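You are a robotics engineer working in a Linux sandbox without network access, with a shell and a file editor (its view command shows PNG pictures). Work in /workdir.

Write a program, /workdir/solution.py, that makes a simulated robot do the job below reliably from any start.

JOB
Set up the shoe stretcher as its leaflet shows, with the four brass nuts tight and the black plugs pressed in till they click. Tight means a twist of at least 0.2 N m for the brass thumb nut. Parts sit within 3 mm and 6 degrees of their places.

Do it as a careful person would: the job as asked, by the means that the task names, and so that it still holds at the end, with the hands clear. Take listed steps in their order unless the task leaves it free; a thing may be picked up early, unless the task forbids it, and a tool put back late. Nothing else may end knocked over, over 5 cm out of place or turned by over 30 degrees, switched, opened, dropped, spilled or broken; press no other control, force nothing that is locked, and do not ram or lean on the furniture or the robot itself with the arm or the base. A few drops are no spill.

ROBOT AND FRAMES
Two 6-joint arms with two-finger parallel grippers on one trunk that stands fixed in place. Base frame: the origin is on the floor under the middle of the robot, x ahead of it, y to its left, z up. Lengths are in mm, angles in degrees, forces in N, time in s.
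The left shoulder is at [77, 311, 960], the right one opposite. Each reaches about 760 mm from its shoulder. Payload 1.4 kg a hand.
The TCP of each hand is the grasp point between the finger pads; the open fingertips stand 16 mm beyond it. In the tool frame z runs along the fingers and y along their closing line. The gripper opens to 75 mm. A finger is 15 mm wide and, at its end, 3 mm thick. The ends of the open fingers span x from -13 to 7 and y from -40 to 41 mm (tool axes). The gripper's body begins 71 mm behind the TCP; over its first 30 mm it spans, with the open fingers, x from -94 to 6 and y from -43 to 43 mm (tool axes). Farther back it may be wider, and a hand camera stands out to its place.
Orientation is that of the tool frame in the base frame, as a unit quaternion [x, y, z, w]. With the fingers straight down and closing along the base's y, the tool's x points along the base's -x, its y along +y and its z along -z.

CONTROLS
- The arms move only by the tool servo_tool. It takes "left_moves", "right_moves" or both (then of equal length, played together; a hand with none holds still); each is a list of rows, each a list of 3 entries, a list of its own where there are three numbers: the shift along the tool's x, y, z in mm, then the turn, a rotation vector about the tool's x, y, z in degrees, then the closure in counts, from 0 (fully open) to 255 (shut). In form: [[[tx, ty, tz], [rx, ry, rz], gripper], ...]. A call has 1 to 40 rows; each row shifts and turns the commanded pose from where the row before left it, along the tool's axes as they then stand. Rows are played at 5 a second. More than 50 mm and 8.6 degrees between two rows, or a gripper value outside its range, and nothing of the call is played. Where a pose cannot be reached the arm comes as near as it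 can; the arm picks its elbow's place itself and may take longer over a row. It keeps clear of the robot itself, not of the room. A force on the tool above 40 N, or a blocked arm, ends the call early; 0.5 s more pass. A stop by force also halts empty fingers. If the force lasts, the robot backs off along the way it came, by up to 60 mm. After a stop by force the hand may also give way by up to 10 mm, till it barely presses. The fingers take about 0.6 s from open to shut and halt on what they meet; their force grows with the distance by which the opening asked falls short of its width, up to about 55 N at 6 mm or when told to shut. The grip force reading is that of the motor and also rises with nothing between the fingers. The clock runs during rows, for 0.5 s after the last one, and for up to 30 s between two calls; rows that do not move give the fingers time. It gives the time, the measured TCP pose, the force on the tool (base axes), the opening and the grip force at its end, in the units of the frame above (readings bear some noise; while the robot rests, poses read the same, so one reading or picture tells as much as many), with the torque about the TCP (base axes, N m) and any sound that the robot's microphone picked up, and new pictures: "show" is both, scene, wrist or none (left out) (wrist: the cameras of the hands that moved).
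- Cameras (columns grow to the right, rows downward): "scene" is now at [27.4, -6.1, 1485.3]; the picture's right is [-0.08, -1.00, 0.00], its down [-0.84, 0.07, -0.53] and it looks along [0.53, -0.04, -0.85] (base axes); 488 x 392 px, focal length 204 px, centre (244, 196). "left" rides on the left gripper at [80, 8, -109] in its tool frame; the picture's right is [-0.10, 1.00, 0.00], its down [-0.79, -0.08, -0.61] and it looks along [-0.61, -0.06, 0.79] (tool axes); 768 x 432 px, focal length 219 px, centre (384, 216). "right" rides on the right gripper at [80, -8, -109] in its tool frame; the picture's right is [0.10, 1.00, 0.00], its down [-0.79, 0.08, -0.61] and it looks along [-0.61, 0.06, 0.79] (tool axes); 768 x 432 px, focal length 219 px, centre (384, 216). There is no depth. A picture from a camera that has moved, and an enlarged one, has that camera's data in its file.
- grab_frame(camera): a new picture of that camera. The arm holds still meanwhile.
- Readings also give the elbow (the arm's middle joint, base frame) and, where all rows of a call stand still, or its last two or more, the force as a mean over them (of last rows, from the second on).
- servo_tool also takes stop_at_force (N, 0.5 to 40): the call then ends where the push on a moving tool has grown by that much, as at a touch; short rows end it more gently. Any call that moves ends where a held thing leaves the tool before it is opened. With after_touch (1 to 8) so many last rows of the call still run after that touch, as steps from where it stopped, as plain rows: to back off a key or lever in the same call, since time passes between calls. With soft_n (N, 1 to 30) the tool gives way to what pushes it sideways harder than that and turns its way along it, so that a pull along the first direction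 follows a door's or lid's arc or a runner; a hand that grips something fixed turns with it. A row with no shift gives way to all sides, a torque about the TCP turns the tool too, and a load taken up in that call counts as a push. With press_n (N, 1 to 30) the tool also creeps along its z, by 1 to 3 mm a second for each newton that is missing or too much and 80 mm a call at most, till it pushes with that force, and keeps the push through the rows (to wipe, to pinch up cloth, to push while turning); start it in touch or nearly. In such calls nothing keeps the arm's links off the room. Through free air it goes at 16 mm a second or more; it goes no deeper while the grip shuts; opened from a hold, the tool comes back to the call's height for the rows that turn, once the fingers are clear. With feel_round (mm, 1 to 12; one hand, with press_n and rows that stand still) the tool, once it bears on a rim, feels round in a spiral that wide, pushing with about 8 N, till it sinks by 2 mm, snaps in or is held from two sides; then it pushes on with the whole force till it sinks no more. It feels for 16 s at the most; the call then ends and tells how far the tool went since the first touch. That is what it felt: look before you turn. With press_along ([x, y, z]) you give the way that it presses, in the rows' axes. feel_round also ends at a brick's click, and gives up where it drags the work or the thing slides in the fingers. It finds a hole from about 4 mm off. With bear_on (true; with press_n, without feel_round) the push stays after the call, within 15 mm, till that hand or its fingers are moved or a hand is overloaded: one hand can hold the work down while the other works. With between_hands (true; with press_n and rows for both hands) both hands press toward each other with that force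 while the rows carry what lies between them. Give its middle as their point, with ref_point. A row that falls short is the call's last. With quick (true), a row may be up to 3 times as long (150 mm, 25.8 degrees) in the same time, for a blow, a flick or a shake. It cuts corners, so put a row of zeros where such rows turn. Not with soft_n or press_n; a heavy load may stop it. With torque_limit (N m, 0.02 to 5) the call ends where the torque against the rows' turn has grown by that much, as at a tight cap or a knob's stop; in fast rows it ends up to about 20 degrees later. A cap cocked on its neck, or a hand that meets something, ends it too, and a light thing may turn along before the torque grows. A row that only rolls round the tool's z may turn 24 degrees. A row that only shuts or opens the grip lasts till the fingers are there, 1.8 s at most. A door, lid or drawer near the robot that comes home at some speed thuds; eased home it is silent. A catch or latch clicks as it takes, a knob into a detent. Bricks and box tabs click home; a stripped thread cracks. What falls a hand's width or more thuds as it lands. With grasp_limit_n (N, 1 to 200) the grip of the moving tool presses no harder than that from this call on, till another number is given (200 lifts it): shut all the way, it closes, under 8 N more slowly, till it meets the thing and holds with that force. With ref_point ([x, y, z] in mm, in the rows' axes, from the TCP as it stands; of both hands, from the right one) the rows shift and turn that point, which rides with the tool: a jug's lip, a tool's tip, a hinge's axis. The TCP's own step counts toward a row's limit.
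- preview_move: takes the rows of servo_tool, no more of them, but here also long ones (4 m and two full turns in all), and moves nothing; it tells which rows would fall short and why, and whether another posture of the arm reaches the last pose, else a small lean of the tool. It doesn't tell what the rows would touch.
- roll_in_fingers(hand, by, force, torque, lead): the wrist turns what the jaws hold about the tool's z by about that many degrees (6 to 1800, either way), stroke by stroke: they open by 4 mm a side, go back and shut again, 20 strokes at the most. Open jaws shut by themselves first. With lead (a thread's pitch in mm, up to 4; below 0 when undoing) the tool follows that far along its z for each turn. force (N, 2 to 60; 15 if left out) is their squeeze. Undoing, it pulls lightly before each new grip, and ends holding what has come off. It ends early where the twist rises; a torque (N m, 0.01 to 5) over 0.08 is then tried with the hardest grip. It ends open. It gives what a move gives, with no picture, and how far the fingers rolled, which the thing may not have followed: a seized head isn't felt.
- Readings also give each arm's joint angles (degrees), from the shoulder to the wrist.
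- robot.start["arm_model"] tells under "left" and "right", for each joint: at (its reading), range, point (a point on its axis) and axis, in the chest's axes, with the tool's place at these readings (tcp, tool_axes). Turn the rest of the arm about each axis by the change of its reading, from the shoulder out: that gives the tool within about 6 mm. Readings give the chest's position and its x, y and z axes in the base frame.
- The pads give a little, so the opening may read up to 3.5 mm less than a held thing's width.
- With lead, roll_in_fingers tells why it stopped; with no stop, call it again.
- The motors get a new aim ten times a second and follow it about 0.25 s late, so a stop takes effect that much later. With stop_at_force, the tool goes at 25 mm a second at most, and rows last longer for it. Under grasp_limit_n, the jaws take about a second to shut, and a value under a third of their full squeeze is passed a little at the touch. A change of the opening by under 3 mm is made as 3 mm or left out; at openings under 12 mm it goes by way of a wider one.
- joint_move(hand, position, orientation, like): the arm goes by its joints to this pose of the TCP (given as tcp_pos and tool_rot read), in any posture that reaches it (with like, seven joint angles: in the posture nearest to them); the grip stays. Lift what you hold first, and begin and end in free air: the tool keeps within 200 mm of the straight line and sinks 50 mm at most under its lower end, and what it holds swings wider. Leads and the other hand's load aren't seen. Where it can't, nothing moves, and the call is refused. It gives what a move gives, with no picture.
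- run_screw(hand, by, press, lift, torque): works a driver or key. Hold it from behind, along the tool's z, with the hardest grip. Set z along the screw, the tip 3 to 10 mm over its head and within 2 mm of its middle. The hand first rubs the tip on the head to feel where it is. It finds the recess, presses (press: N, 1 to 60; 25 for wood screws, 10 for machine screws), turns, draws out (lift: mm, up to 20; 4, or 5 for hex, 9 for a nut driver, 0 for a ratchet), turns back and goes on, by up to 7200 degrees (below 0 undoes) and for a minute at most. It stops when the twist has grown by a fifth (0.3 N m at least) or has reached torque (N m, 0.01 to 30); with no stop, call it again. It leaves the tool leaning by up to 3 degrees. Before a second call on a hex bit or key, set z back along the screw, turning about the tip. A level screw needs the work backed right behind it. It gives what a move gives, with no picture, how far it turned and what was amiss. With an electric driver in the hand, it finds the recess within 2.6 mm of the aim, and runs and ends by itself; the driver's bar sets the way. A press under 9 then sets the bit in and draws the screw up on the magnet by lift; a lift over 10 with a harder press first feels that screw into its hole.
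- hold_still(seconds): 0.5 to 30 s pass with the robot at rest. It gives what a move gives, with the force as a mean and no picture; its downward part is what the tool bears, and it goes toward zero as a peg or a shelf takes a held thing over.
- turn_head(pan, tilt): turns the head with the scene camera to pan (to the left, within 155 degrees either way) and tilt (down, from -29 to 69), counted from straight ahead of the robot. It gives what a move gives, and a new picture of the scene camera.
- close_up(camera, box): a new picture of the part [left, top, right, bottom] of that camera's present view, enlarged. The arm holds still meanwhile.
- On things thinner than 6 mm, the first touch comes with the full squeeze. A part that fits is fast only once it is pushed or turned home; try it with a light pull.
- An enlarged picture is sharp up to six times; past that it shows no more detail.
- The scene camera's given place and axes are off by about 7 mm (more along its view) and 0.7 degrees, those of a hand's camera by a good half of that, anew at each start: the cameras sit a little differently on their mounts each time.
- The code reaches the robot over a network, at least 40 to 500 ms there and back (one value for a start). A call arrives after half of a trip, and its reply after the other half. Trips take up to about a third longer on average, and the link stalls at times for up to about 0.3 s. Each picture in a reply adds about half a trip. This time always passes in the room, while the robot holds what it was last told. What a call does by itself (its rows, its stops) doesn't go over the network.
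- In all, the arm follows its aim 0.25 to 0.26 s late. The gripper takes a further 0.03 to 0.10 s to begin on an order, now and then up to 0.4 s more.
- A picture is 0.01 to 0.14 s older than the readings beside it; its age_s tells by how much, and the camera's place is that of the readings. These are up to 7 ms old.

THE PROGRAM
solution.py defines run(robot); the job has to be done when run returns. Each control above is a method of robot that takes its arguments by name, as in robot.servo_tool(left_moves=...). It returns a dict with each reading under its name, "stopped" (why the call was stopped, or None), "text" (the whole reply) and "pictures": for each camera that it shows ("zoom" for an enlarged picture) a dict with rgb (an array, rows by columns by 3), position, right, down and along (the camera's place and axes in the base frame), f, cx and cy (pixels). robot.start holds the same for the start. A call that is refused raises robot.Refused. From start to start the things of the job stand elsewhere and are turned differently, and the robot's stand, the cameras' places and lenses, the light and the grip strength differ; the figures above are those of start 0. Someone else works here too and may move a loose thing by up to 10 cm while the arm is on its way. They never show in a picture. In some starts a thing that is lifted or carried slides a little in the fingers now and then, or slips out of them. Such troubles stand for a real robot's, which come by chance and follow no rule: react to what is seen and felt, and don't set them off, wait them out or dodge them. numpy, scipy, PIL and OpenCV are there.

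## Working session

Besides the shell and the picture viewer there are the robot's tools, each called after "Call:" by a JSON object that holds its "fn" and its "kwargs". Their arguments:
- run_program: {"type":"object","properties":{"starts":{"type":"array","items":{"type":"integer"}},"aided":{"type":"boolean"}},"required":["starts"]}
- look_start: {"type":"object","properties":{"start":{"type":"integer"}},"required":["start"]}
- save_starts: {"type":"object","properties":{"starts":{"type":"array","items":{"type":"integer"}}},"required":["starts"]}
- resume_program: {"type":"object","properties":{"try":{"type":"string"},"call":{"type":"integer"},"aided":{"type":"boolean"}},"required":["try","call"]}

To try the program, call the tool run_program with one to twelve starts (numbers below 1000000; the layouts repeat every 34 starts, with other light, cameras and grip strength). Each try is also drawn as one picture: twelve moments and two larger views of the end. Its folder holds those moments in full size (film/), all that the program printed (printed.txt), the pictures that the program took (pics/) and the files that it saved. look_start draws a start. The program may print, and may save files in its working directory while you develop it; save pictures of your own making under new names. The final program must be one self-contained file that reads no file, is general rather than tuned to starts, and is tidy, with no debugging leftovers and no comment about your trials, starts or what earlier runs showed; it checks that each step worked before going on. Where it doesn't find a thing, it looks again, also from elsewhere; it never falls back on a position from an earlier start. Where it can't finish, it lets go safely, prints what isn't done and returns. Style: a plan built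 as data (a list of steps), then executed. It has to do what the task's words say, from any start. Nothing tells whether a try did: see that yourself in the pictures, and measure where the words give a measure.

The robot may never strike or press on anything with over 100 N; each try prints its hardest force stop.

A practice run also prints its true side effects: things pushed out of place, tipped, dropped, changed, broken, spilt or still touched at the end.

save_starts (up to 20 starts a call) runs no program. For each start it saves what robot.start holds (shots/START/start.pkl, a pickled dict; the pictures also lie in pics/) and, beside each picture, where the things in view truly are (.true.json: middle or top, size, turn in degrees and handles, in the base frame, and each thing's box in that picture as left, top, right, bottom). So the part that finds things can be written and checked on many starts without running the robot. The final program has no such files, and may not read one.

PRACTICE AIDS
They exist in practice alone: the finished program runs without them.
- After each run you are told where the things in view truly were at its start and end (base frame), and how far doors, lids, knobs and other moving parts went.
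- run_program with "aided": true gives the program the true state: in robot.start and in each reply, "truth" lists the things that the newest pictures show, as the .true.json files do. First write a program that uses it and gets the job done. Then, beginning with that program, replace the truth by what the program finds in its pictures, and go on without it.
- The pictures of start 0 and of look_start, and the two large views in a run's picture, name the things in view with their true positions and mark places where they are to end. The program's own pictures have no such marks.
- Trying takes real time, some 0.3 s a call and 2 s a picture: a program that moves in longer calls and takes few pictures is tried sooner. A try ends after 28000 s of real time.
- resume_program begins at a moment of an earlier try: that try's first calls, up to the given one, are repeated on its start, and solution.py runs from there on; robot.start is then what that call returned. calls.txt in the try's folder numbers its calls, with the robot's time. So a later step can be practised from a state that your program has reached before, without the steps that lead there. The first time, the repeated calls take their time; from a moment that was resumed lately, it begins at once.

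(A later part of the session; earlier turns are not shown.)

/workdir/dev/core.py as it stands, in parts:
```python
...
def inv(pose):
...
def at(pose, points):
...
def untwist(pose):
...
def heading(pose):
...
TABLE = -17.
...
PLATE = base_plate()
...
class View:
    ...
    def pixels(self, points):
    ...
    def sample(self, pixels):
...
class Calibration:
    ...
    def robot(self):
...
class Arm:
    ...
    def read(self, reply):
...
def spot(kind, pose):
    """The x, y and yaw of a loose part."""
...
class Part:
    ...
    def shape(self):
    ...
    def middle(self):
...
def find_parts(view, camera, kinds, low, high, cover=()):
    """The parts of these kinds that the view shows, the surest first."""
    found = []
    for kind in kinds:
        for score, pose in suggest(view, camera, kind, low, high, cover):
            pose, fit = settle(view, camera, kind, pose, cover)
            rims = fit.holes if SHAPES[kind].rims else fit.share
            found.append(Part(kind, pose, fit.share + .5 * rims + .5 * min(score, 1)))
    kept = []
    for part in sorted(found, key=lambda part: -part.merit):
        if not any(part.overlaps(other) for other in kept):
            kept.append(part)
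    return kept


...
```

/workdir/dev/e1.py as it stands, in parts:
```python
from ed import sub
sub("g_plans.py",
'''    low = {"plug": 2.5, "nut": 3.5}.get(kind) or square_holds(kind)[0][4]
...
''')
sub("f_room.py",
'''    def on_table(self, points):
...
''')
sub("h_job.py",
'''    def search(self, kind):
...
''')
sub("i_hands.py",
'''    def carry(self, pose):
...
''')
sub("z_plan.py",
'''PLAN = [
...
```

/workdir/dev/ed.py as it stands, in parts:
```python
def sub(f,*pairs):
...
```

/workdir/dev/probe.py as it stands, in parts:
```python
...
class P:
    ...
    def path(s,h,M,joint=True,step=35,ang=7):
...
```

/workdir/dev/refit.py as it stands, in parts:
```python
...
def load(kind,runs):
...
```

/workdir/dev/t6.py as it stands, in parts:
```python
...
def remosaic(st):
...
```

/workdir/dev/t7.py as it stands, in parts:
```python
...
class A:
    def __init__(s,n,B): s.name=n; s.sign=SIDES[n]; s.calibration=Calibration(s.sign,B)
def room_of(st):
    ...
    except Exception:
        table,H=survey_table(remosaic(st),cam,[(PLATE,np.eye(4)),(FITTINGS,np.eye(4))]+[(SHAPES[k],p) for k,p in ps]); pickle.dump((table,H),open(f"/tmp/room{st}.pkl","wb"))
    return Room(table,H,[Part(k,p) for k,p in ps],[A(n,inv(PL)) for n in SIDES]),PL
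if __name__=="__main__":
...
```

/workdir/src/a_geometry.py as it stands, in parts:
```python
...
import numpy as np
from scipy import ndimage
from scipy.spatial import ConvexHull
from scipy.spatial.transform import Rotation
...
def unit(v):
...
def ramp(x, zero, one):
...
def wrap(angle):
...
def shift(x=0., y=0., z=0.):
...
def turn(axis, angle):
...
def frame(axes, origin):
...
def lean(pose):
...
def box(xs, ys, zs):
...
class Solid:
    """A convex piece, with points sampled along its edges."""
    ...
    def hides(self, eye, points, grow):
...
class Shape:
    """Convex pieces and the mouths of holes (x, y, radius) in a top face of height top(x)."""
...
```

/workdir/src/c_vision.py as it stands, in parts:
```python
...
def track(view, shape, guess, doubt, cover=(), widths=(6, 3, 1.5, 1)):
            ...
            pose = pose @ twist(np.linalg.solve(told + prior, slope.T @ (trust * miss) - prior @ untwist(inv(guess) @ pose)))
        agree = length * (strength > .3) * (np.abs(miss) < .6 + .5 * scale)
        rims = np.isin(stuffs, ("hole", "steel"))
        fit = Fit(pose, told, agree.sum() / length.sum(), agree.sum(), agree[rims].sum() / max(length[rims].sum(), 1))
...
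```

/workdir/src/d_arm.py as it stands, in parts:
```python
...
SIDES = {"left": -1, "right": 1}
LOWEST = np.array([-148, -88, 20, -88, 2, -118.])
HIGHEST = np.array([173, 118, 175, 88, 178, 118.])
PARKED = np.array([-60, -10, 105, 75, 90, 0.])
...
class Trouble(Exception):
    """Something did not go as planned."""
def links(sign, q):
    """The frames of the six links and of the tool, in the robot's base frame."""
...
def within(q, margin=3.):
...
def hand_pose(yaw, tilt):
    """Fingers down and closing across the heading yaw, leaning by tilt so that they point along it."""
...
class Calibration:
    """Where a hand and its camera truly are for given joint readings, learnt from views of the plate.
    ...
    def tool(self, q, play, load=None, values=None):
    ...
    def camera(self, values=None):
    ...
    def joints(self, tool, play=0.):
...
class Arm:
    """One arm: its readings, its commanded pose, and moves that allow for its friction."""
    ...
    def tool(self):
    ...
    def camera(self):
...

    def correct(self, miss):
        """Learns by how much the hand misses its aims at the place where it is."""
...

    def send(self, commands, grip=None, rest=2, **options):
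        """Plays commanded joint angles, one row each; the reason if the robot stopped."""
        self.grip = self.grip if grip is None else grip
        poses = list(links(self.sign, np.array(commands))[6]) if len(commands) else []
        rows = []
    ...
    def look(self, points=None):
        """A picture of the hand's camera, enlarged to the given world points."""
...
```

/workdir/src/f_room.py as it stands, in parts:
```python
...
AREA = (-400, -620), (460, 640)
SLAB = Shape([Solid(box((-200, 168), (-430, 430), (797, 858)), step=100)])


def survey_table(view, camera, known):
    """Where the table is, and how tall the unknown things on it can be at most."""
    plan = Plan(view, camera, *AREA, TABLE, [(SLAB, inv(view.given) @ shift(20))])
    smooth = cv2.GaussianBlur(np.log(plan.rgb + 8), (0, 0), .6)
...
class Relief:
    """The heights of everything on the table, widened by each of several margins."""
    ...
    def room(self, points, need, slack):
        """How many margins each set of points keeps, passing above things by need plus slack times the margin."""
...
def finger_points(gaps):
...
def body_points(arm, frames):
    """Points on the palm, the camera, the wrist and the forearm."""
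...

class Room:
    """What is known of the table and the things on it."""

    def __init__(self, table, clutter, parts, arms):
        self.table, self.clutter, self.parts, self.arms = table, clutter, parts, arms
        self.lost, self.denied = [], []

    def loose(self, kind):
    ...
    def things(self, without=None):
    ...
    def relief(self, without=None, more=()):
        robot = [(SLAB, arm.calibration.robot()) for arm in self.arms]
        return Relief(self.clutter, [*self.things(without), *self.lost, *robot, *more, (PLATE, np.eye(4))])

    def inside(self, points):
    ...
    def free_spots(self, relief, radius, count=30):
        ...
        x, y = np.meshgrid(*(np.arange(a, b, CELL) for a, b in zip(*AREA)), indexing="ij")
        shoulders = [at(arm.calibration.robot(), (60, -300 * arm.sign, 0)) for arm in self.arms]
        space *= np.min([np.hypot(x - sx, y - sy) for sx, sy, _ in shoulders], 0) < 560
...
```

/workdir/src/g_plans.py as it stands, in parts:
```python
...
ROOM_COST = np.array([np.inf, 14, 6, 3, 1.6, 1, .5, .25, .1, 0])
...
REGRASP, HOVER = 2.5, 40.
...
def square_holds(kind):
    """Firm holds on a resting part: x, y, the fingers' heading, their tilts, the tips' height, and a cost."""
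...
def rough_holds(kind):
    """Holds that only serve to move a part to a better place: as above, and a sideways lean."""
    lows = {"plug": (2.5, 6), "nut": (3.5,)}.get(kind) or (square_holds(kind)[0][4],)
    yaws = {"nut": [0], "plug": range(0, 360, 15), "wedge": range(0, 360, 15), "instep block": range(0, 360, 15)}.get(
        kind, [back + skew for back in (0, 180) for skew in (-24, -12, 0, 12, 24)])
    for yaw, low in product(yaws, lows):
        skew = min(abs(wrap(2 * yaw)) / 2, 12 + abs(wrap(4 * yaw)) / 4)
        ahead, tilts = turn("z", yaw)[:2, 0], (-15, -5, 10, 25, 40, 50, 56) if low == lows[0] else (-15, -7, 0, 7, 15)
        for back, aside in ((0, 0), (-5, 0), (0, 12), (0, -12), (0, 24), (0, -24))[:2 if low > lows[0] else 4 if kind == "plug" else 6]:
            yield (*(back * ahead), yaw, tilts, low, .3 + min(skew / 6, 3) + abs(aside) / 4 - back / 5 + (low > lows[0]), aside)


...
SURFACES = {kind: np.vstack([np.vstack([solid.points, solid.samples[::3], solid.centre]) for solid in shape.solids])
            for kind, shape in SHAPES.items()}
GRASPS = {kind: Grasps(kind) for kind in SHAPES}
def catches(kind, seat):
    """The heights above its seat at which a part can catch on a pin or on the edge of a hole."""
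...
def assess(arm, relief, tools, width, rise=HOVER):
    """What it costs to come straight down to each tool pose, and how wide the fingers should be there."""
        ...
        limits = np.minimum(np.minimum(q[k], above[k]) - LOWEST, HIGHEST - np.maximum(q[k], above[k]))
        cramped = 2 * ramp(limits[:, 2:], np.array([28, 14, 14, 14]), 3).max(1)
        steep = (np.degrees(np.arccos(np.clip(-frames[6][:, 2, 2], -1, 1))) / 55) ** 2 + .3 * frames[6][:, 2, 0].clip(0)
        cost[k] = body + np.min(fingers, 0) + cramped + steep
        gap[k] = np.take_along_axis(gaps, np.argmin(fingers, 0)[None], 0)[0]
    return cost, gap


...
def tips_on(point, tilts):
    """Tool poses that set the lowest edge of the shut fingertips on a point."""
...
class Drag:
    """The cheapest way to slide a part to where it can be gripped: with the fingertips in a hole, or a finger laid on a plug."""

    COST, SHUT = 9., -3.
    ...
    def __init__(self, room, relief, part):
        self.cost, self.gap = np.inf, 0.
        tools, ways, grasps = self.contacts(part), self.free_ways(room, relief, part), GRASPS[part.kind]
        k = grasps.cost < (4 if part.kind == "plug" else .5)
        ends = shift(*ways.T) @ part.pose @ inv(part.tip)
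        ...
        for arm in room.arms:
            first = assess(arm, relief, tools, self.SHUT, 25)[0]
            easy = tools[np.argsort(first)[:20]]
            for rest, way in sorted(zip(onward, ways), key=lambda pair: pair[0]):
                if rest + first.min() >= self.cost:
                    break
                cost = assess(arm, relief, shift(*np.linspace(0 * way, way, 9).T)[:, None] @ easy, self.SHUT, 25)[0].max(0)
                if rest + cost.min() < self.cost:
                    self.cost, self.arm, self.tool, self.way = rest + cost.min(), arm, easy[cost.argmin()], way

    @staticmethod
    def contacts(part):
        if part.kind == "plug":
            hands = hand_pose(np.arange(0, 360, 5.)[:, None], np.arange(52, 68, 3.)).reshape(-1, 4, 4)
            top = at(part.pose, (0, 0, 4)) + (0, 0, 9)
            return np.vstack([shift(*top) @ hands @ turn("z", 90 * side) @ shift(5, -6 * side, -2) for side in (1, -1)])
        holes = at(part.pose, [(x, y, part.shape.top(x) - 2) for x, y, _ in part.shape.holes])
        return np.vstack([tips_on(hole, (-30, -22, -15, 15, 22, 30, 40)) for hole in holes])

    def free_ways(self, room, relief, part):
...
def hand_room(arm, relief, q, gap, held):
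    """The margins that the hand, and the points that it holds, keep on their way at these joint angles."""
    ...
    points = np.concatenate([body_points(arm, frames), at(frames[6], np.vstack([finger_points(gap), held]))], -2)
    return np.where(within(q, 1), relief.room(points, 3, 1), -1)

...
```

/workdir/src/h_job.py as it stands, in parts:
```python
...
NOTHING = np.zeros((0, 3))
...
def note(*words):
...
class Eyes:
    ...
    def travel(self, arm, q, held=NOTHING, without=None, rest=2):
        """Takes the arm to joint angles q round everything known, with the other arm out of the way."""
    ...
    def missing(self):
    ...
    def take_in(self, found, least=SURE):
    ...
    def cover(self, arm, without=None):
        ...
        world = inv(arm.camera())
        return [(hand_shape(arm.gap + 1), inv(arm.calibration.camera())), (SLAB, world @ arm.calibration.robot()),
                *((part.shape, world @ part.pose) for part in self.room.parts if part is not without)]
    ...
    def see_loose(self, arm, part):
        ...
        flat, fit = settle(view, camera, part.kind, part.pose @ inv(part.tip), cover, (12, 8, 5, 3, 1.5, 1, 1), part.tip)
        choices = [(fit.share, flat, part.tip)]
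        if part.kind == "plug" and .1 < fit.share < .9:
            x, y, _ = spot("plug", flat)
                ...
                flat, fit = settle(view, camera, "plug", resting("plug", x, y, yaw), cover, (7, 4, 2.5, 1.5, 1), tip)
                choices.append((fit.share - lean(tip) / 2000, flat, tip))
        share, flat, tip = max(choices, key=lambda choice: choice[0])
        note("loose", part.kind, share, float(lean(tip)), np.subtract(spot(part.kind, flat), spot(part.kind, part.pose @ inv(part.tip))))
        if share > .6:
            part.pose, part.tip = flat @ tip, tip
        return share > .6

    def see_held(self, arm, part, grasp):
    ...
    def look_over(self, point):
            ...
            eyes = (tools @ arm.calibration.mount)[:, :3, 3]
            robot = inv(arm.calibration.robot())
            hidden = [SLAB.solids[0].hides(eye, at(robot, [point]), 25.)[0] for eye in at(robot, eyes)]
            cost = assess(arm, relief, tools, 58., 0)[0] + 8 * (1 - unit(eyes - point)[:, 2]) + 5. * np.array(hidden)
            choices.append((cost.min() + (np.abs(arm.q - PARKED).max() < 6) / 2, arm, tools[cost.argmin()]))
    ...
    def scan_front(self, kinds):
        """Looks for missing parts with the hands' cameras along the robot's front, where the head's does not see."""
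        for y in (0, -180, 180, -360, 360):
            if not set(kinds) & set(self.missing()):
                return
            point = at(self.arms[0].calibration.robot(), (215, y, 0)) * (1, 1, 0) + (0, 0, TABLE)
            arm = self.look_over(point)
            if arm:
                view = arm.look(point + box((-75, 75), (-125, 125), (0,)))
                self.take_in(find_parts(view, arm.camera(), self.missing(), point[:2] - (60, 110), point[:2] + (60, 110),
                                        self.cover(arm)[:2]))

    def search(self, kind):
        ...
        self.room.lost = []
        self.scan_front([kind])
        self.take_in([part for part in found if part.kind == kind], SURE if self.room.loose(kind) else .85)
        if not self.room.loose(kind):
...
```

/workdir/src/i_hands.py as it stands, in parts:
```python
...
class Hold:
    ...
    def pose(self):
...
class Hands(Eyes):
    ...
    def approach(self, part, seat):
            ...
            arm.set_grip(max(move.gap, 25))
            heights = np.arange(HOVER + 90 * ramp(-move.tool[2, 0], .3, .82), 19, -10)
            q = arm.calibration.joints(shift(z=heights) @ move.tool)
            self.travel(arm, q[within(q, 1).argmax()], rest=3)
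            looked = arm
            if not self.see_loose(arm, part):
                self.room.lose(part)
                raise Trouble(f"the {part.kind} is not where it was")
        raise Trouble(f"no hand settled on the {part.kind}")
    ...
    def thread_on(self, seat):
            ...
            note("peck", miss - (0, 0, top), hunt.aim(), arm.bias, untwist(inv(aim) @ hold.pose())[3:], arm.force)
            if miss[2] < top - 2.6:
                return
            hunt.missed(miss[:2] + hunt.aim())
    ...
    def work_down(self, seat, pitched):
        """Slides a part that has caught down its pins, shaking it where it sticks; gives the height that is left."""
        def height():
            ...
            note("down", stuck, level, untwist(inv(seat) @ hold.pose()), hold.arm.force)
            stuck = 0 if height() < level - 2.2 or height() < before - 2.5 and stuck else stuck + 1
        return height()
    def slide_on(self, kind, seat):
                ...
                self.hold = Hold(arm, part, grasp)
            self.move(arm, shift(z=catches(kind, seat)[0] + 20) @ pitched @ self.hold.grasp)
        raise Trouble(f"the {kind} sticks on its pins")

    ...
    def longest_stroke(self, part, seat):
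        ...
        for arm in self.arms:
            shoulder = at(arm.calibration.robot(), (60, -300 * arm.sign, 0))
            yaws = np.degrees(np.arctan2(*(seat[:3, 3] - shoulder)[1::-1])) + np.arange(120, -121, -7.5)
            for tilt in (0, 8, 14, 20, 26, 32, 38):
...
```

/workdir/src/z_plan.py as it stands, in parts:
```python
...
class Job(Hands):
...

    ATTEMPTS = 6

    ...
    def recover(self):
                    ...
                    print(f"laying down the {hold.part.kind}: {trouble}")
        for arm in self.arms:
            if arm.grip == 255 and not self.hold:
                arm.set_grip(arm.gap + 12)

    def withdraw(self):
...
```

View /workdir/v/m.png

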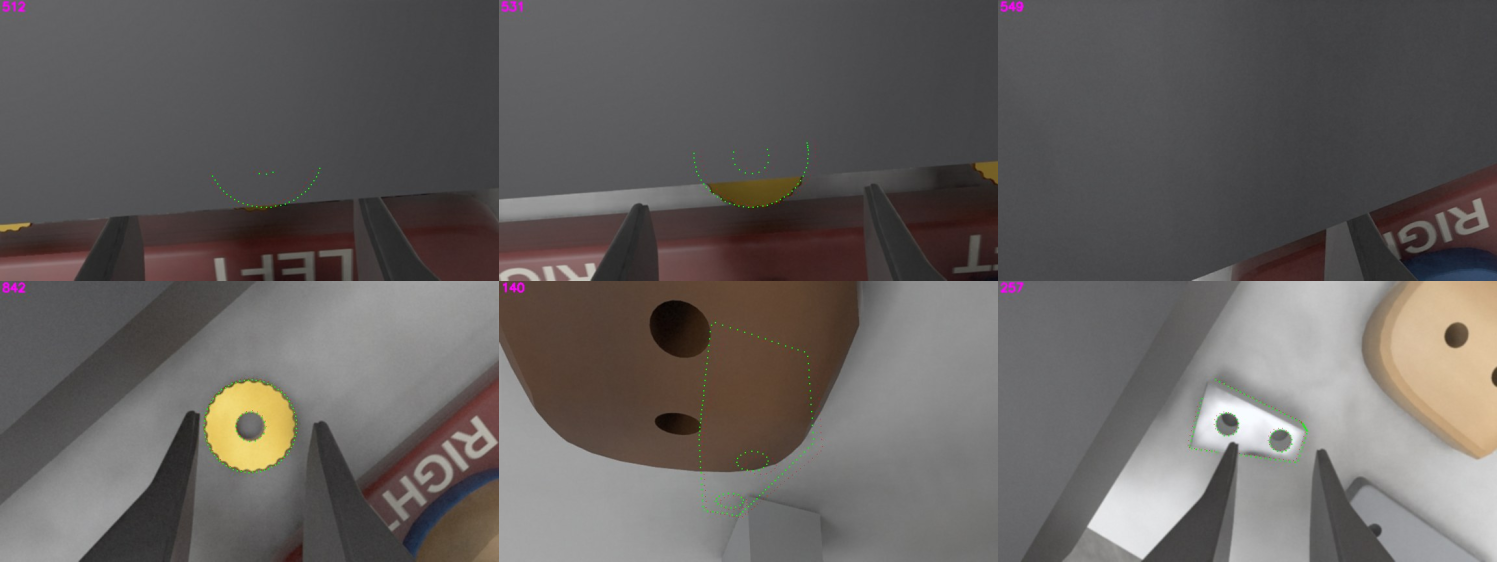

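```bash
cd /workdir/dev; cat > t11.py <<'E'
from t7 import *
np.set_printoptions(precision=1,suppress=True,linewidth=200)
O=pickle.load(open("/workdir/dev/layouts.pkl","rb"))
for st in range(0,20):
    PL,cam,ps=O[st]; v=remosaic(st); C=inv(PL@cam)
    xs=np.arange(150,195,.5); ys=np.arange(-420,421,20.)
    P=np.stack(np.broadcast_arrays(xs[None],ys[:,None],858.),-1); S=at(C,P.reshape(-1,3)).reshape(P.shape)
    L=np.log(v.sample(v.pixels(S)).sum(-1)+20); g=L[:,2:]-L[:,:-2]; e=xs[1:-1][g.argmax(1)]
    k=np.abs(e-np.median(e))<5; a,b=np.polyfit(ys[k],e[k],1); k=np.abs(e-a*ys-b)<1.5; a,b=np.polyfit(ys[k],e[k],1)
    print(st,"edge %.1f slope %.2f deg n %d"%(b,np.degrees(a),k.sum()),"step %.2f"%np.median(g.max(1)),"plate",PL[:2,3],"%.1f"%heading(PL),"eye",(PL@cam)[:3,3],"given",v.given[:3,3])
E
python3 t11.py; python3 - <<'E'
import sys,pickle; sys.path.insert(0,'/workdir/dev')
import lab
from core import *
np.set_printoptions(precision=1,suppress=True,linewidth=200)
import glob
for f in sorted(glob.glob("/workdir/runs/050_start*/ck/s5.pkl")):
    J=pickle.load(open(f,"rb"))[0]; st=int(f.split("start")[1].split("/")[0]); PL=pickle.load(open("/workdir/dev/layouts.pkl","rb"))[st][0]
    print(st,[untwist(PL@a.calibration.robot()) for a in J.arms], [at(PL@a.calibration.robot(),(168,0,858)) for a in J.arms])
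E
```

```text
0 edge 191.7 slope -0.44 deg n 36 step 0.17 plate [524.6 -19.9] 0.4 eye [  19.9    3.6 1497.6] given [  24.7    2.4 1482.5]
1 edge 193.3 slope 0.15 deg n 35 step 0.17 plate [523.7  30.2] -0.2 eye [  26.     8.4 1487.6] given [  24.7    2.4 1482.5]
2 edge 171.0 slope 0.10 deg n 28 step 0.74 plate [423.8 -20.1] -0.0 eye [  24.1   -0.7 1483.3] given [  24.8    2.6 1482.5]
3 edge 162.6 slope -0.22 deg n 37 step 0.63 plate [374.1 -20.1] 0.2 eye [  21.1   -2.  1487.3] given [  24.7    2.3 1482.5]
4 edge 168.6 slope -0.29 deg n 22 step 0.20 plate [474.2  79.2] 0.3 eye [  20.6   -4.9 1482.3] given [  24.7    2.5 1482.6]
5 edge 172.7 slope -0.67 deg n 26 step 0.16 plate [474.7 -20.3] 0.7 eye [  26.4   -2.2 1485.7] given [  24.7    2.4 1482.5]
6 edge 170.4 slope -0.28 deg n 33 step 0.63 plate [424.1  30.1] 0.3 eye [  21.    -3.5 1484.2] given [  24.7    2.4 1482.5]
7 edge 162.5 slope -0.14 deg n 40 step 0.66 plate [374.1 -20.4] 0.1 eye [  15.2   -7.9 1487.6] given [  24.5    2.4 1482.4]
8 edge 162.5 slope 0.38 deg n 30 step 0.14 plate [523.8 -70.2] -0.4 eye [  28.9    6.9 1492.3] given [  24.7    2.4 1482.5]
9 edge 188.3 slope 0.39 deg n 32 step 0.17 plate [523.  -20.5] -0.4 eye [  19.1    7.1 1482.3] given [  24.8    2.5 1482.6]
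10 edge 168.4 slope 0.18 deg n 38 step 0.19 plate [473.6  79.9] -0.2 eye [  20.6    7.9 1484.8] given [  24.7    2.5 1482.4]
11 edge 170.2 slope -0.13 deg n 27 step 0.20 plate [474. -70.] 0.1 eye [  24.6   -2.2 1478.9] given [  24.6    2.5 1482.4]
12 edge 190.6 slope -0.13 deg n 33 step 0.17 plate [524.  30.] 0.1 eye [  22.9   -0.5 1479.8] given [  24.7    2.3 1482.5]
13 edge 163.8 slope -0.61 deg n 28 step 0.10 plate [525.   30.1] 0.6 eye [  36.    -2.2 1476.7] given [  24.6    2.5 1482.4]
14 edge 162.1 slope -0.03 deg n 41 step 0.59 plate [373.7  29.8] 0.0 eye [  23.5   -0.5 1479.7] given [  24.6    2.5 1482.4]
15 edge 172.9 slope 0.71 deg n 29 step 0.19 plate [473.3 -70.6] -0.8 eye [  28.3    9.3 1483.1] given [  24.6    2.5 1482.4]
16 edge 172.1 slope -0.37 deg n 36 step 0.86 plate [424.4  30.1] 0.4 eye [  25.5    5.9 1493.1] given [  24.6    2.6 1482.4]
17 edge 170.7 slope -0.33 deg n 39 step 0.72 plate [424. -70.] 0.3 eye [  26.8    0.4 1473.5] given [  24.7    2.4 1482.5]
18 edge 170.5 slope 0.28 deg n 34 step 0.77 plate [423.4  80. ] -0.3 eye [  25.6    6.  1484.7] given [  24.6    2.4 1482.5]
19 edge 171.3 slope 0.39 deg n 41 step 0.83 plate [423.2 -70.2] -0.4 eye [  25.6    2.4 1491.8] given [  24.7    2.5 1482.5]
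1 [array([ 3.8,  5.5,  0.8,  0.4, -0.7,  0.6]), array([-15.4, -10.1,  -5.6,  -0.5,  -0.8,  -0.2])] [array([161.8,   1.8, 860.6]), array([141.2,  -3.5, 854.5])]
12 [array([22.2,  5.6, -5.8,  0.4, -0.4, -0.2]), array([11.3, -3.6, -7.6, -0.4, -0.9, -0. ])] [array([184. ,  -0.4, 853.4]), array([165.6,   2.4, 852.9])]
13 [array([21.7,  5.8, -2.2,  0.5, -0.8,  0.1]), array([ 20.6, -10.3,  -6.2,  -0.3,  -0.7,   0.1])] [array([177.4,  -1.4, 858.1]), array([178. ,  -5. , 853.8])]
14 [array([31.9, -0.8, -5.7, -0. , -1.4, -0.3]), array([ 4.8, -5.9, -5.1, -0.2, -0.8,  0.1])] [array([179.1,  -1.3, 856.1]), array([160.6,  -2.5, 855.1])]
15 [array([-10.9,   9.9,  -1. ,   0.5,  -0.6,   0.8]), array([20.1, -7.5, -7.1, -0.5, -0.6, -0.1])] [array([148.6,   5.2, 858.6]), array([178.5,   0.2, 852.7])]
3 [array([20.3,  2.9, -6.2,  0.2, -0.9, -0.6]), array([10.6,  3.8, -0.8,  0.2, -0.6,  0.2])] [array([174.5,  -1.5, 854.4]), array([169.8,   0.8, 858.9])]
6 [array([19.8,  2.7, -5.8,  0.1, -1.1,  0.1]), array([11.8, -4.7, -4.6, -0.2, -0.7, -0. ])] [array([170.9,   1.3, 855.3]), array([169.3,  -2.3, 855.4])]
7 [array([-2.1,  1.8, -2.3,  0.3, -0.4, -0.3]), array([11.2,  0.7, -2.8,  0. , -0.9, -0. ])] [array([159.8,  -3.1, 856.8]), array([165.7,   0.4, 857.7])]
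```

```bash
cd /workdir/runs; python3 - <<'E'
import re,glob,numpy as np
np.set_printoptions(precision=1,suppress=True,linewidth=200)
vec=lambda l:[np.array(x.split(),float) for x in re.findall(r"\[([-\d. e+]+)\]",l)]
P=[];D=[]
for f in glob.glob("049_*/notes.txt")+glob.glob("050_*/notes.txt"):
    L=open(f).read().split("\n"); kind=""
    for i,l in enumerate(L):
        w=l.split()
        if len(w)>2 and w[1]=="held": kind=" ".join(x for x in w[2:5] if x.isalpha())
        if len(w)>2 and w[1]=="peck":
            v=vec(l); P.append((v[0][2],np.linalg.norm(v[0][:2]),v[-1][2],kind,f[:11],w[0],"down" in L[i+1] or " in " in L[i+1]))
        if len(w)>2 and w[1]=="down":
            v=vec(l)[0]; D.append((np.linalg.norm(v[:2]),v[5],v[2],kind,f[:11],w[0],w[2]))
z=np.array([p[0] for p in P]); print(np.histogram(z,np.arange(-9,3,.5)))
for p in sorted(P):
    if -4.6<p[0]<-1.9: print("%.1f lat %.1f Fz %.1f"%p[:3],*p[3:])
print(len(D))
for d in sorted(D)[::-1][:16]: print("lat %.1f yaw %.1f z %.1f"%d[:3],*d[3:])
for d in sorted(D,key=lambda d:-abs(d[1]))[:10]: print("  lat %.1f yaw %.1f z %.1f"%d[:3],*d[3:])
E
```

```text
(array([ 3,  6, 11, 18, 23, 15, 30, 16, 13,  9,  5, 15,  8, 21, 28, 31, 40, 50, 47, 18,  9,  3,  4]), array([-9. , -8.5, -8. , -7.5, -7. , -6.5, -6. , -5.5, -5. , -4.5, -4. , -3.5, -3. , -2.5, -2. , -1.5, -1. , -0.5,  0. ,  0.5,  1. ,  1.5,  2. ,  2.5]))
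-4.5 lat 0.5 Fz 2.8 left inner toe 049_start2/ 195 True
-4.5 lat 1.0 Fz 2.5 plug 049_start0/ 306 True
-4.5 lat 1.2 Fz 3.4 plug 050_start14 393 True
-4.4 lat 0.7 Fz 2.0 heel block 050_start14 556 True
-4.2 lat 1.7 Fz 2.8 plug 049_start10 555 True
-4.2 lat 1.8 Fz 3.5 right inner toe 050_start13 260 True
-4.1 lat 0.4 Fz 2.6 left inner toe 049_start10 212 True
-4.1 lat 0.6 Fz 2.4 nut 050_start13 789 True
-4.1 lat 1.3 Fz 1.9 heel riser 050_start14 60 True
-4.0 lat 0.3 Fz 3.2 left inner toe 049_start4/ 192 True
-4.0 lat 0.4 Fz 4.0 left inner toe 050_start15 165 True
-3.8 lat 0.8 Fz 3.1 plug 049_start2/ 338 True
-3.8 lat 1.3 Fz 3.2 plug 049_start9/ 562 True
-3.8 lat 1.4 Fz 2.8 plug 049_start9/ 342 True
-3.5 lat 0.2 Fz 2.9 instep block 050_start14 486 True
-3.5 lat 0.4 Fz 0.2 instep block 049_start9/ 609 True
-3.5 lat 0.6 Fz 2.3 instep block 049_start9/ 671 True
-3.5 lat 0.8 Fz 3.7 plug 049_start5/ 342 True
-3.5 lat 0.9 Fz 2.8 plug 049_start10 479 True
-3.5 lat 1.4 Fz 3.1 nut 049_start2/ 660 True
-3.5 lat 3.1 Fz 3.7 nut 050_start13 1062 True
-3.4 lat 0.9 Fz 2.7 plug 050_start14 450 True
-3.4 lat 2.6 Fz 6.3 left inner toe 050_start13 213 True
-3.4 lat 3.2 Fz 3.1 left inner toe 049_start0/ 214 True
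-3.3 lat 0.7 Fz 4.7 right outer toe 050_start14 251 True
-3.3 lat 0.9 Fz 3.8 right inner toe 050_start7/ 250 True
-3.2 lat 1.0 Fz 2.9 plug 050_start13 414 True
-3.2 lat 1.1 Fz 0.5 wedge 050_start15 118 True
-3.1 lat 3.4 Fz 4.3 right inner toe 049_start4/ 213 True
-3.0 lat 3.0 Fz 4.2 left inner toe 049_start11 159 True
-2.9 lat 0.1 Fz 3.6 plug 049_start4/ 315 True
-2.9 lat 3.7 Fz 8.0 right inner toe 050_start15 197 True
-2.8 lat 0.3 Fz 4.0 right inner toe 049_start10 238 True
-2.8 lat 0.4 Fz 4.4 nut 049_start10 946 True
-2.8 lat 4.1 Fz 4.8 right inner toe 049_start9/ 252 True
-2.7 lat 0.8 Fz 3.9 plug 049_start5/ 294 True
-2.6 lat 1.1 Fz 4.9 nut 050_start13 974 True
-2.5 lat 0.9 Fz 5.0 left outer toe 049_start2/ 242 False
-2.5 lat 1.9 Fz 4.1 right outer toe 050_start13 311 False
-2.5 lat 2.0 Fz 4.6 right outer toe 050_start13 309 False
-2.5 lat 2.9 Fz 5.2 right outer toe 050_start13 307 False
-2.5 lat 4.7 Fz 3.4 right inner toe 049_start9/ 250 False
-2.5 lat 5.6 Fz 4.7 right inner toe 049_start5/ 184 False
-2.4 lat 1.8 Fz 4.3 right inner toe 049_start10 236 False
-2.4 lat 2.4 Fz 7.6 right inner toe 049_start5/ 188 False
-2.4 lat 4.2 Fz 4.4 right inner toe 049_start10 234 False
-2.4 lat 4.3 Fz 5.7 right inner toe 049_start2/ 220 False
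-2.3 lat 4.4 Fz 3.8 left inner toe 050_start13 211 False
-2.2 lat 2.0 Fz 4.6 left inner toe 049_start10 210 False
-2.2 lat 2.5 Fz 5.1 left inner toe 049_start10 206 False
-2.2 lat 3.0 Fz 6.4 left inner toe 049_start10 208 False
-2.2 lat 3.2 Fz 5.9 right inner toe 049_start5/ 186 False
-2.2 lat 4.2 Fz 7.0 left outer toe 050_start13 282 False
-2.2 lat 5.3 Fz 4.4 left outer toe 049_start0/ 260 False
-2.1 lat 2.7 Fz 3.1 left outer toe 049_start0/ 258 False
-2.1 lat 3.2 Fz 5.9 left outer toe 049_start2/ 255 False
-2.1 lat 3.7 Fz 6.3 right outer toe 050_start14 247 False
-2.1 lat 6.7 Fz 4.3 left outer toe 049_start0/ 256 False
-2.0 lat 2.3 Fz 4.2 right inner toe 049_start9/ 243 False
-2.0 lat 2.8 Fz 5.5 left outer toe 049_start2/ 250 False
-2.0 lat 3.9 Fz 5.3 right inner toe 049_start5/ 190 False
355
lat 17.5 yaw 1.6 z -0.9 right inner toe 050_start15 201 1
lat 13.8 yaw -0.5 z 10.8 right inner toe 050_start15 200 0
lat 13.3 yaw -0.6 z 8.4 right inner toe 050_start15 199 1
lat 9.6 yaw 0.8 z -0.5 nut 050_start13 1064 1
lat 4.0 yaw -0.8 z 1.1 right inner toe 049_start9/ 255 0
lat 3.9 yaw 0.1 z 13.9 right inner toe 050_start15 198 0
lat 3.8 yaw -0.5 z -1.1 nut 049_start10 948 1
lat 3.0 yaw -0.0 z 32.6 wedge 049_start9/ 195 1
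lat 2.9 yaw -1.4 z 6.5 right inner toe 049_start9/ 254 1
lat 2.8 yaw -0.0 z 5.1 nut 050_start13 1063 0
lat 2.7 yaw -0.2 z 31.6 wedge 050_start15 143 1
lat 2.5 yaw 0.3 z 30.3 wedge 050_start13 191 1
lat 2.5 yaw -0.0 z 42.9 wedge 050_start15 141 1
lat 2.4 yaw -0.1 z 13.0 right inner toe 049_start9/ 253 0
lat 2.4 yaw -0.3 z 34.0 heel riser 050_start14 62 1
lat 2.2 yaw 0.4 z 0.9 wedge 049_start9/ 156 0
  lat 17.5 yaw 1.6 z -0.9 right inner toe 050_start15 201 1
  lat 2.9 yaw -1.4 z 6.5 right inner toe 049_start9/ 254 1
  lat 0.4 yaw 0.8 z 1.0 left inner toe 049_start4/ 194 1
  lat 1.0 yaw 0.8 z -1.1 left inner toe 049_start0/ 216 1
  lat 4.0 yaw -0.8 z 1.1 right inner toe 049_start9/ 255 0
  lat 9.6 yaw 0.8 z -0.5 nut 050_start13 1064 1
  lat 0.6 yaw -0.7 z 36.9 heel riser 049_start2/ 105 1
  lat 0.4 yaw 0.6 z -0.5 left inner toe 049_start11 161 1
  lat 1.6 yaw 0.6 z -3.6 left inner toe 049_start8/ 181 1
  lat 0.8 yaw 0.6 z 1.6 left inner toe 049_start10 215 1
```

```bash
cd /workdir/dev; cat > e2.py <<'E'
from ed import sub
sub("a_geometry.py","from scipy import ndimage\n","from scipy import ndimage, stats\n")
sub("c_vision.py",'''        agree = length * (strength > .3) * (np.abs(miss) < .6 + .5 * scale)
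''','''        agree = length * (strength > .3) * (np.abs(miss) < .6 + np.where(stuffs == "brass", .9, .5) * scale)
''')
sub("d_arm.py","LOWEST = np.array([-148, -88, 20, -88, 2, -118.])","LOWEST = np.array([-148, -88, 29, -88, 2, -118.])",
'''        self.grip = self.grip if grip is None else grip
''','''        if not np.isfinite(commands).all():
            raise Trouble("the place is out of reach")
        self.grip = self.grip if grip is None else grip
''')
sub("f_room.py",
'''SLAB = Shape([Solid(box((-200, 168), (-430, 430), (797, 858)), step=100)])

''','''# The slab that the robot's trunk stands on, in the robot's base frame.
SLAB_FRONT, SLAB_TOP = 162., 858.
SLAB = Shape([Solid(box((-200, SLAB_FRONT + 2), (-430, 430), (797, SLAB_TOP + 2)), step=100)])


def find_slab(view, camera, robot):
    """Corrects the robot's pose in the world by the slab's front edge, where that stands out against the table."""
    xs, ys = np.arange(-24, 24.5, .5), np.arange(-420, 421, 20.)
    points = at(inv(camera) @ robot, box(SLAB_FRONT + xs, ys, (SLAB_TOP,))).reshape(len(xs), len(ys), 3)
    light = np.log(view.sample(view.pixels(points)).sum(-1) + 20)
    steps = light[2:] - light[:-2]
    clear = steps.max(0) > .35
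    if clear.mean() < .5:
        return robot @ shift(6)
    slope, offset = stats.theilslopes(xs[1:-1][steps.argmax(0)][clear], ys[clear], method="joint")[:2]
    return robot @ shift(offset) @ turn("z", -np.degrees(slope))

''',
'''inv(view.given) @ shift(20))''','''inv(view.given) @ shift(24))''',
'''class Room:
    """What is known of the table and the things on it."""

    def __init__(self, table, clutter, parts, arms):
        self.table, self.clutter, self.parts, self.arms = table, clutter, parts, arms
        self.lost, self.denied = [], []
''','''def slab_room(arm, q, gap):
    """How many margins the hand keeps from the slab by the readings alone, which is what the robot goes by."""
    frames = links(arm.sign, q)
    points = np.concatenate([body_points(arm, frames), at(frames[6], finger_points(gap))], -2)
    distance = np.maximum(points[..., 0] - SLAB_FRONT, points[..., 2] - SLAB_TOP).min(-1)
    return np.searchsorted(Relief.MARGINS, distance - 1)


class Room:
    """What is known of the table and the things on it; robot is the pose of the robot's base frame."""

    def __init__(self, robot, arms):
        self.robot, self.arms = robot, arms
        self.table = self.clutter = None
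        self.parts, self.lost, self.denied = [], [], []
''',
'''        robot = [(SLAB, arm.calibration.robot()) for arm in self.arms]
        return Relief(self.clutter, [*self.things(without), *self.lost, *robot, *more, (PLATE, np.eye(4))])
''','''        return Relief(self.clutter, [*self.things(without), *self.lost, *more, (SLAB, self.robot), (PLATE, np.eye(4))])
''',
'''at(arm.calibration.robot(), (60, -300 * arm.sign, 0)) for arm in self.arms]''','''arm.shoulder() for arm in self.arms]''')
sub("d_arm.py",'''    def correct(self, miss):''','''    def shoulder(self):
        return self.calibration.frames(self.q)[0][:3, 3]

    def correct(self, miss):''')
sub("g_plans.py",
'''    lows = {"plug": (2.5, 6), "nut": (3.5,)}.get(kind) or (square_holds(kind)[0][4],)
''','''    lowest = {"plug": 2.5, "nut": 3.5}.get(kind) or square_holds(kind)[0][4]
    ends = (0, -5) if kind == "plug" else (0, -5, 5) if kind == "nut" else (0, -7, 7, -14, 14)
    variants = [*product(ends, (0,), (0, 3.5)), *product((0,), (12, -12) if kind == "plug" else (12, -12, 24, -24), (0,))]
''',
'''    for yaw, low in product(yaws, lows):
        skew = min(abs(wrap(2 * yaw)) / 2, 12 + abs(wrap(4 * yaw)) / 4)
        ahead, tilts = turn("z", yaw)[:2, 0], (-15, -5, 10, 25, 40, 50, 56) if low == lows[0] else (-15, -7, 0, 7, 15)
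        for back, aside in ((0, 0), (-5, 0), (0, 12), (0, -12), (0, 24), (0, -24))[:2 if low > lows[0] else 4 if kind == "plug" else 6]:
            yield (*(back * ahead), yaw, tilts, low, .3 + min(skew / 6, 3) + abs(aside) / 4 - back / 5 + (low > lows[0]), aside)
''','''    for yaw, (ahead, aside, higher) in product(yaws, variants):
        skew = min(abs(wrap(2 * yaw)) / 2, 12 + abs(wrap(4 * yaw)) / 4)
        cost = .3 + min(skew / 6, 3) + abs(aside) / 4 + abs(ahead) / 5 + higher / 3.5
        yield (*(ahead * turn("z", yaw)[:2, 0]), yaw, (-28, -15, -5, 10, 25, 40, 50, 55), lowest + higher, cost, aside)
''',
'''        cramped = 2 * ramp(limits[:, 2:], np.array([28, 14, 14, 14]), 3).max(1)
''','''        cramped = 2 * ramp(limits[:, 2:], 14, 3).max(1) + 3 * ramp(np.minimum(q[k], above[k])[:, 2], 50, 32)
''',
'''        cost[k] = body + np.min(fingers, 0) + cramped + steep
        gap[k] = np.take_along_axis(gaps, np.argmin(fingers, 0)[None], 0)[0]
''','''        gap[k] = np.take_along_axis(gaps, np.argmin(fingers, 0)[None], 0)[0]
        cost[k] = np.maximum(body + np.min(fingers, 0), ROOM_COST[slab_room(arm, q[k], gap[k])]) + cramped + steep
''',
'''    return np.where(within(q, 1), relief.room(points, 3, 1), -1)''',
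'''    return np.where(within(q, 1), np.minimum(relief.room(points, 3, 1), slab_room(arm, q, gap)), -1)''',
'''    """The cheapest way to slide a part to where it can be gripped: with the fingertips in a hole, or a finger laid on a plug."""
''','''    """The cheapest way to slide a part to where it can be gripped: with the fingertips in a hole, or a finger laid over it."""
''',
'''        tools, ways, grasps = self.contacts(part), self.free_ways(room, relief, part), GRASPS[part.kind]
''','''        (tools, pulls), ways, grasps = self.contacts(part), self.free_ways(room, relief, part), GRASPS[part.kind]
''',
'''            first = assess(arm, relief, tools, self.SHUT, 25)[0]
            easy = tools[np.argsort(first)[:20]]
            for rest, way in sorted(zip(onward, ways), key=lambda pair: pair[0]):
                if rest + first.min() >= self.cost:
                    break
                cost = assess(arm, relief, shift(*np.linspace(0 * way, way, 9).T)[:, None] @ easy, self.SHUT, 25)[0].max(0)
                if rest + cost.min() < self.cost:
                    self.cost, self.arm, self.tool, self.way = rest + cost.min(), arm, easy[cost.argmin()], way
''','''            first = assess(arm, relief, tools, self.SHUT, 25)[0]
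            for rest, way in sorted(zip(onward, ways), key=lambda pair: pair[0]):
                askew = np.linalg.norm(pulls, axis=1) - pulls @ unit(way)
                askew = np.where(askew < .2, 10 * askew, np.inf)
                easy = np.argsort(first + askew)[:12]
                if rest + (first + askew).min() < self.cost:
                    path = shift(*np.linspace(0 * way, way, 9).T)[:, None] @ tools[easy]
                    cost = rest + askew[easy] + assess(arm, relief, path, self.SHUT, 25)[0].max(0)
                    if cost.min() < self.cost:
                        self.cost, self.arm, self.tool, self.way = cost.min(), arm, tools[easy[cost.argmin()]], way
''',
'''        if part.kind == "plug":
            hands = hand_pose(np.arange(0, 360, 5.)[:, None], np.arange(52, 68, 3.)).reshape(-1, 4, 4)
            top = at(part.pose, (0, 0, 4)) + (0, 0, 9)
            return np.vstack([shift(*top) @ hands @ turn("z", 90 * side) @ shift(5, -6 * side, -2) for side in (1, -1)])
        holes = at(part.pose, [(x, y, part.shape.top(x) - 2) for x, y, _ in part.shape.holes])
        return np.vstack([tips_on(hole, (-30, -22, -15, 15, 22, 30, 40)) for hole in holes])
''','''        """Tool poses that touch the part, and the way in which each can pull it (zero for any)."""
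        points, tools, pulls = at(part.pose, SURFACES[part.kind]), [], []
        for side in (1, -1):
            hands = hand_pose(np.arange(0, 360, 7.5)[:, None], np.arange(34, 68, 4.)).reshape(-1, 4, 4) @ turn("z", 90 * side)
            faces = at(hands, [(0, -.98 * side, .19)])[:, 0]
            depth = faces @ points.T
            touching = ramp(depth - depth.min(1, keepdims=True), 2.5, 0)
            touched = touching @ points / touching.sum(1, keepdims=True)
            touched += faces * (depth.min(1) - (touched * faces).sum(1))[:, None]
            tools.append(shift(*touched.T) @ hands @ shift(4, 5.3 * side, -4))
            pulls.append(unit(faces * (1, 1, 0)))
        for x, y, _ in part.shape.holes[:0 if part.kind == "wedge" else None]:
            tools.append(tips_on(at(part.pose, (x, y, part.shape.top(x) - 2)), (-22, -15, 15, 22)))
            pulls.append(np.zeros((len(tools[-1]), 3)))
        return np.vstack(tools), np.vstack(pulls)
''')
sub("h_job.py",
'''        for arm in self.arms:
            arm.calibration.base = inv(shift(*plate[:2, 3], 757) @ turn("z", heading(plate)))
        self.room = Room(None, None, [], self.arms)
''','''        robot = inv(shift(*plate[:2, 3], 757) @ turn("z", heading(plate)))
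        for arm in self.arms:
            arm.calibration.base = robot
        self.room = Room(find_slab(view, self.head, robot), self.arms)
''',
'''(SLAB, world @ arm.calibration.robot()),''','''(SLAB, world @ self.room.robot @ shift(3)),''',
'''        choices = [(fit.share, flat, part.tip)]
''','''        choices = [(fit.share + .15 * (fit.holes > .8), flat, part.tip, fit.length)]
''',
'''                choices.append((fit.share - lean(tip) / 2000, flat, tip))
        share, flat, tip = max(choices, key=lambda choice: choice[0])
        note("loose", part.kind, share, float(lean(tip)), np.subtract(spot(part.kind, flat), spot(part.kind, part.pose @ inv(part.tip))))
        if share > .6:
            part.pose, part.tip = flat @ tip, tip
        return share > .6
''','''                choices.append((fit.share - lean(tip) / 2000, flat, tip, fit.length))
        share, flat, tip, length = max(choices, key=lambda choice: choice[0])
        note("loose", part.kind, share, length / part.shape.radius, float(lean(tip)), np.subtract(spot(part.kind, flat), spot(part.kind, part.pose @ inv(part.tip))))
        seen = share > .6 and length > 2 * part.shape.radius
        if seen:
            part.pose, part.tip = flat @ tip, tip
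        return seen
''',
'''            robot = inv(arm.calibration.robot())
            hidden = [SLAB.solids[0].hides(eye, at(robot, [point]), 25.)[0] for eye in at(robot, eyes)]
''','''            robot = inv(self.room.robot)
            hidden = [SLAB.solids[0].hides(eye, at(robot, [point]), 20.)[0] for eye in at(robot, eyes)]
''',
'''        for y in (0, -180, 180, -360, 360):
            if not set(kinds) & set(self.missing()):
                return
            point = at(self.arms[0].calibration.robot(), (215, y, 0)) * (1, 1, 0) + (0, 0, TABLE)
            arm = self.look_over(point)
            if arm:
                view = arm.look(point + box((-75, 75), (-125, 125), (0,)))
                self.take_in(find_parts(view, arm.camera(), self.missing(), point[:2] - (60, 110), point[:2] + (60, 110),
                                        self.cover(arm)[:2]))
''','''        found = []
        for y in (0, -180, 180, -360, 360):
            point = at(self.room.robot, (200, y, 0)) * (1, 1, 0) + (0, 0, TABLE)
            arm = set(kinds) & set(self.missing()) and self.look_over(point)
            if arm:
                view = arm.look(point + box((-75, 75), (-125, 125), (0,)))
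                found += find_parts(view, arm.camera(), self.missing(), point[:2] - (60, 110), point[:2] + (60, 110), self.cover(arm)[:2])
                self.take_in(found)
        return found
''',
'''        self.scan_front([kind])
''','''        found += self.scan_front([kind])
''')
sub("i_hands.py",
'''            heights = np.arange(HOVER + 90 * ramp(-move.tool[2, 0], .3, .82), 19, -10)
            q = arm.calibration.joints(shift(z=heights) @ move.tool)
            self.travel(arm, q[within(q, 1).argmax()], rest=3)
            looked = arm
            if not self.see_loose(arm, part):
''','''            heights = np.arange(HOVER + 90 * ramp(-move.tool[2, 0], .3, .82), 19, -10)
            back = unit((arm.shoulder() - part.middle()) * (1, 1, 0)) * 30 * ramp(arm.calibration.joints(move.tool)[2], 65, 35)
            q = arm.calibration.joints(shift(*back[:2], heights) @ move.tool)
            self.travel(arm, q[(hand_room(arm, self.room.relief(), q, arm.gap, NOTHING) > 0).argmax()], rest=3)
            looked = arm
            if not self.see_loose(arm, part) and not self.see_loose(self.look_over(part.middle()) or arm, part):
''',
'''            if miss[2] < top - 2.6:
''','''            if miss[2] < top - 2.6 - ramp(np.linalg.norm(miss[:2]), 1.5, 3.5):
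''',
'''            stuck = 0 if height()''','''            if np.linalg.norm((hold.pose() - seat)[:2, 3]) > 5.5:
                return np.inf
            stuck = 0 if height()''',
'''shaking it where it sticks; gives the height that is left."""''','''shaking it where it sticks; gives the height left, if it is on them."""''',
'''            self.move(arm, shift(z=catches(kind, seat)[0] + 20) @ pitched @ self.hold.grasp)
''','''            self.move(arm, shift(z=catches(kind, seat)[0] + 20 + (seat - self.hold.pose())[2, 3]) @ arm.tool())
''',
'''            shoulder = at(arm.calibration.robot(), (60, -300 * arm.sign, 0))
            yaws = np.degrees(np.arctan2(*(seat[:3, 3] - shoulder)[1::-1]))''','''            yaws = np.degrees(np.arctan2(*(seat[:3, 3] - arm.shoulder())[1::-1]))''')
sub("z_plan.py","ATTEMPTS = 6","ATTEMPTS = 10")
E
python3 e2.py; cd ..; python3 build.py; cd dev; python3 - <<'E'
s=open("t7.py").read()
s=s.replace('''s.calibration=Calibration(s.sign,B)''','''s.calibration=Calibration(s.sign,B); s.q=PARKED
    shoulder=Arm.shoulder''')
s=s.replace('''    return Room(table,H,[Part(k,p) for k,p in ps],[A(n,inv(PL)) for n in SIDES]),PL''','''    R=Room(inv(PL),[A(n,inv(PL)) for n in SIDES]); R.table,R.clutter,R.parts=table,H,[Part(k,p) for k,p in ps]
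    return R,PL''')
open("t7.py","w").write(s)
E
(OMP_NUM_THREADS=1 python3 t7.py 1 6 7 13 3 0 2 4 5 8 > /tmp/a.txt 2>&1 &  OMP_NUM_THREADS=1 python3 t7.py 14 15 12 16 17 18 19 9 10 11 > /tmp/b.txt 2>&1; wait); cat /tmp/a.txt /tmp/b.txt
cat > t11.py <<'E'
from t7 import *
np.set_printoptions(precision=1,suppress=True,linewidth=200)
O=pickle.load(open("/workdir/dev/layouts.pkl","rb"))
for st in range(0,20):
    PL,cam,ps=O[st]; v=remosaic(st); p=v.given@inv(cam); robot=inv(shift(*p[:2,3],757)@turn("z",heading(p)))
    print(st,untwist(PL@robot)[[0,1,5]],untwist(PL@find_slab(v,cam,robot))[[0,1,5]],end=" | ")
E
python3 t11.py
```

```text
1 11s w:13@760,-218,172 [drag 16 right [-97. -26.] tilt 62 q[   5.   82.   44.   -8.   68. -102.] then 5] p:inf@789,-377,44 [drag 20 right [-97.  26.] tilt 66 q[ -8.  87.  42. -16.  97.  93.] then 9] ib:12@733,-295,112
6 14s p:23@262,109,-58 [drag 35 left [-6. 24.] tilt 46 q[ 19.  33. 133.   9.  44.   6.] then 15]
7 12s hr:15@284,140,-7 [drag 10 right [-6. 24.] tilt 15 q[61. 57. 67. 40. 90.  1.] then 1] <nut 2->inf> <nut 3->inf> <nut 2->6> hb:inf@192,226,92 [drag 11 left [45.  0.] tilt 15 q[ 15.  17. 140.  36.  82.  29.] then 4]
13 10s p:inf@787,-276,162 [drag 16 right [-70.   0.] tilt 66 q[  2.  84.  46. -18.  78. -96.] then 7]
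3 9s w:inf@195,-369,18 [drag inf <nut 3->14>
0 9s
2 10s
4 8s ib:12@743,-284,-108
5 7s
8 7s ib:16@745,-440,145 [drag 14 right [-43.  12.] tilt 66 q[-14.  84.  48. -19.  91.  90.] then 9]
14 8s hr:12@207,191,-107
15 10s hr:17@398,91,3 [drag 10 left [ 6. 24.] tilt 15 q[ 31.  39. 102.  23.  90.  -0.] then 1] ib:11@739,-394,94
12 10s w:14@754,435,-18 [drag 24 left [-18. -18.] tilt 58 q[-10.  83.  39.  -0. 107. 101.] then 11] ib:15@756,-268,-104 [drag 16 right [-184.   49.] tilt 62 q[  2.  81.  49. -14.  98.  94.] then 5]
16 10s p:14@257,104,-119
17 11s hb:12@680,243,106
18 10s
19 10s
9 9s
10 8s p:13@726,-286,-50
11 7s
0 [-3.7  6.6  0. ] [2.3 6.6 0. ] | 1 [ 4.  15.9  0. ] [10.  15.9  0. ] | 2 [-8.5  8.8  0. ] [ 8.9  8.8 -0. ] | 3 [-10.3  -8.5   0. ] [ 0.6 -8.5  0.2] | 4 [ -2.5 -18.4   0. ] [  3.5 -18.4   0. ] | 5 [ 0.1 -9.9  0. ] [ 6.1 -9.9  0. ] | 6 [ 6.4 -4.1  0. ] [ 8.4 -4.1  0.3] | 7 [-8.8 -8.1  0. ] [ 0.5 -8.1  0.1] | 8 [12.1 -0.9  0. ] [18.1 -0.9  0. ] | 9 [-10.1   7.8   0. ] [-4.1  7.8  0. ] | 10 [-5.9 -3.8  0. ] [ 0.1 -3.8  0. ] | 11 [-11.7  -3.5   0. ] [-5.7 -3.5  0. ] | 12 [4.7 0.2 0. ] [10.7  0.2  0. ] | 13 [ 6.2 -4.3  0. ] [12.2 -4.3  0. ] | 14 [-7.4 -1.5  0. ] [ 0.1 -1.5  0. ] | 15 [4.6 9.5 0. ] [10.6  9.5  0. ] | 16 [6.1 1.6 0. ] [10.2  1.6  0.3] | 17 [6.9 5.2 0. ] [8.7 5.2 0.3] | 18 [3.6 3.  0. ] [ 8.4  3.  -0.3] | 19 [-1.5 12.1  0. ] [ 9.5 12.1 -0.4] | 
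```

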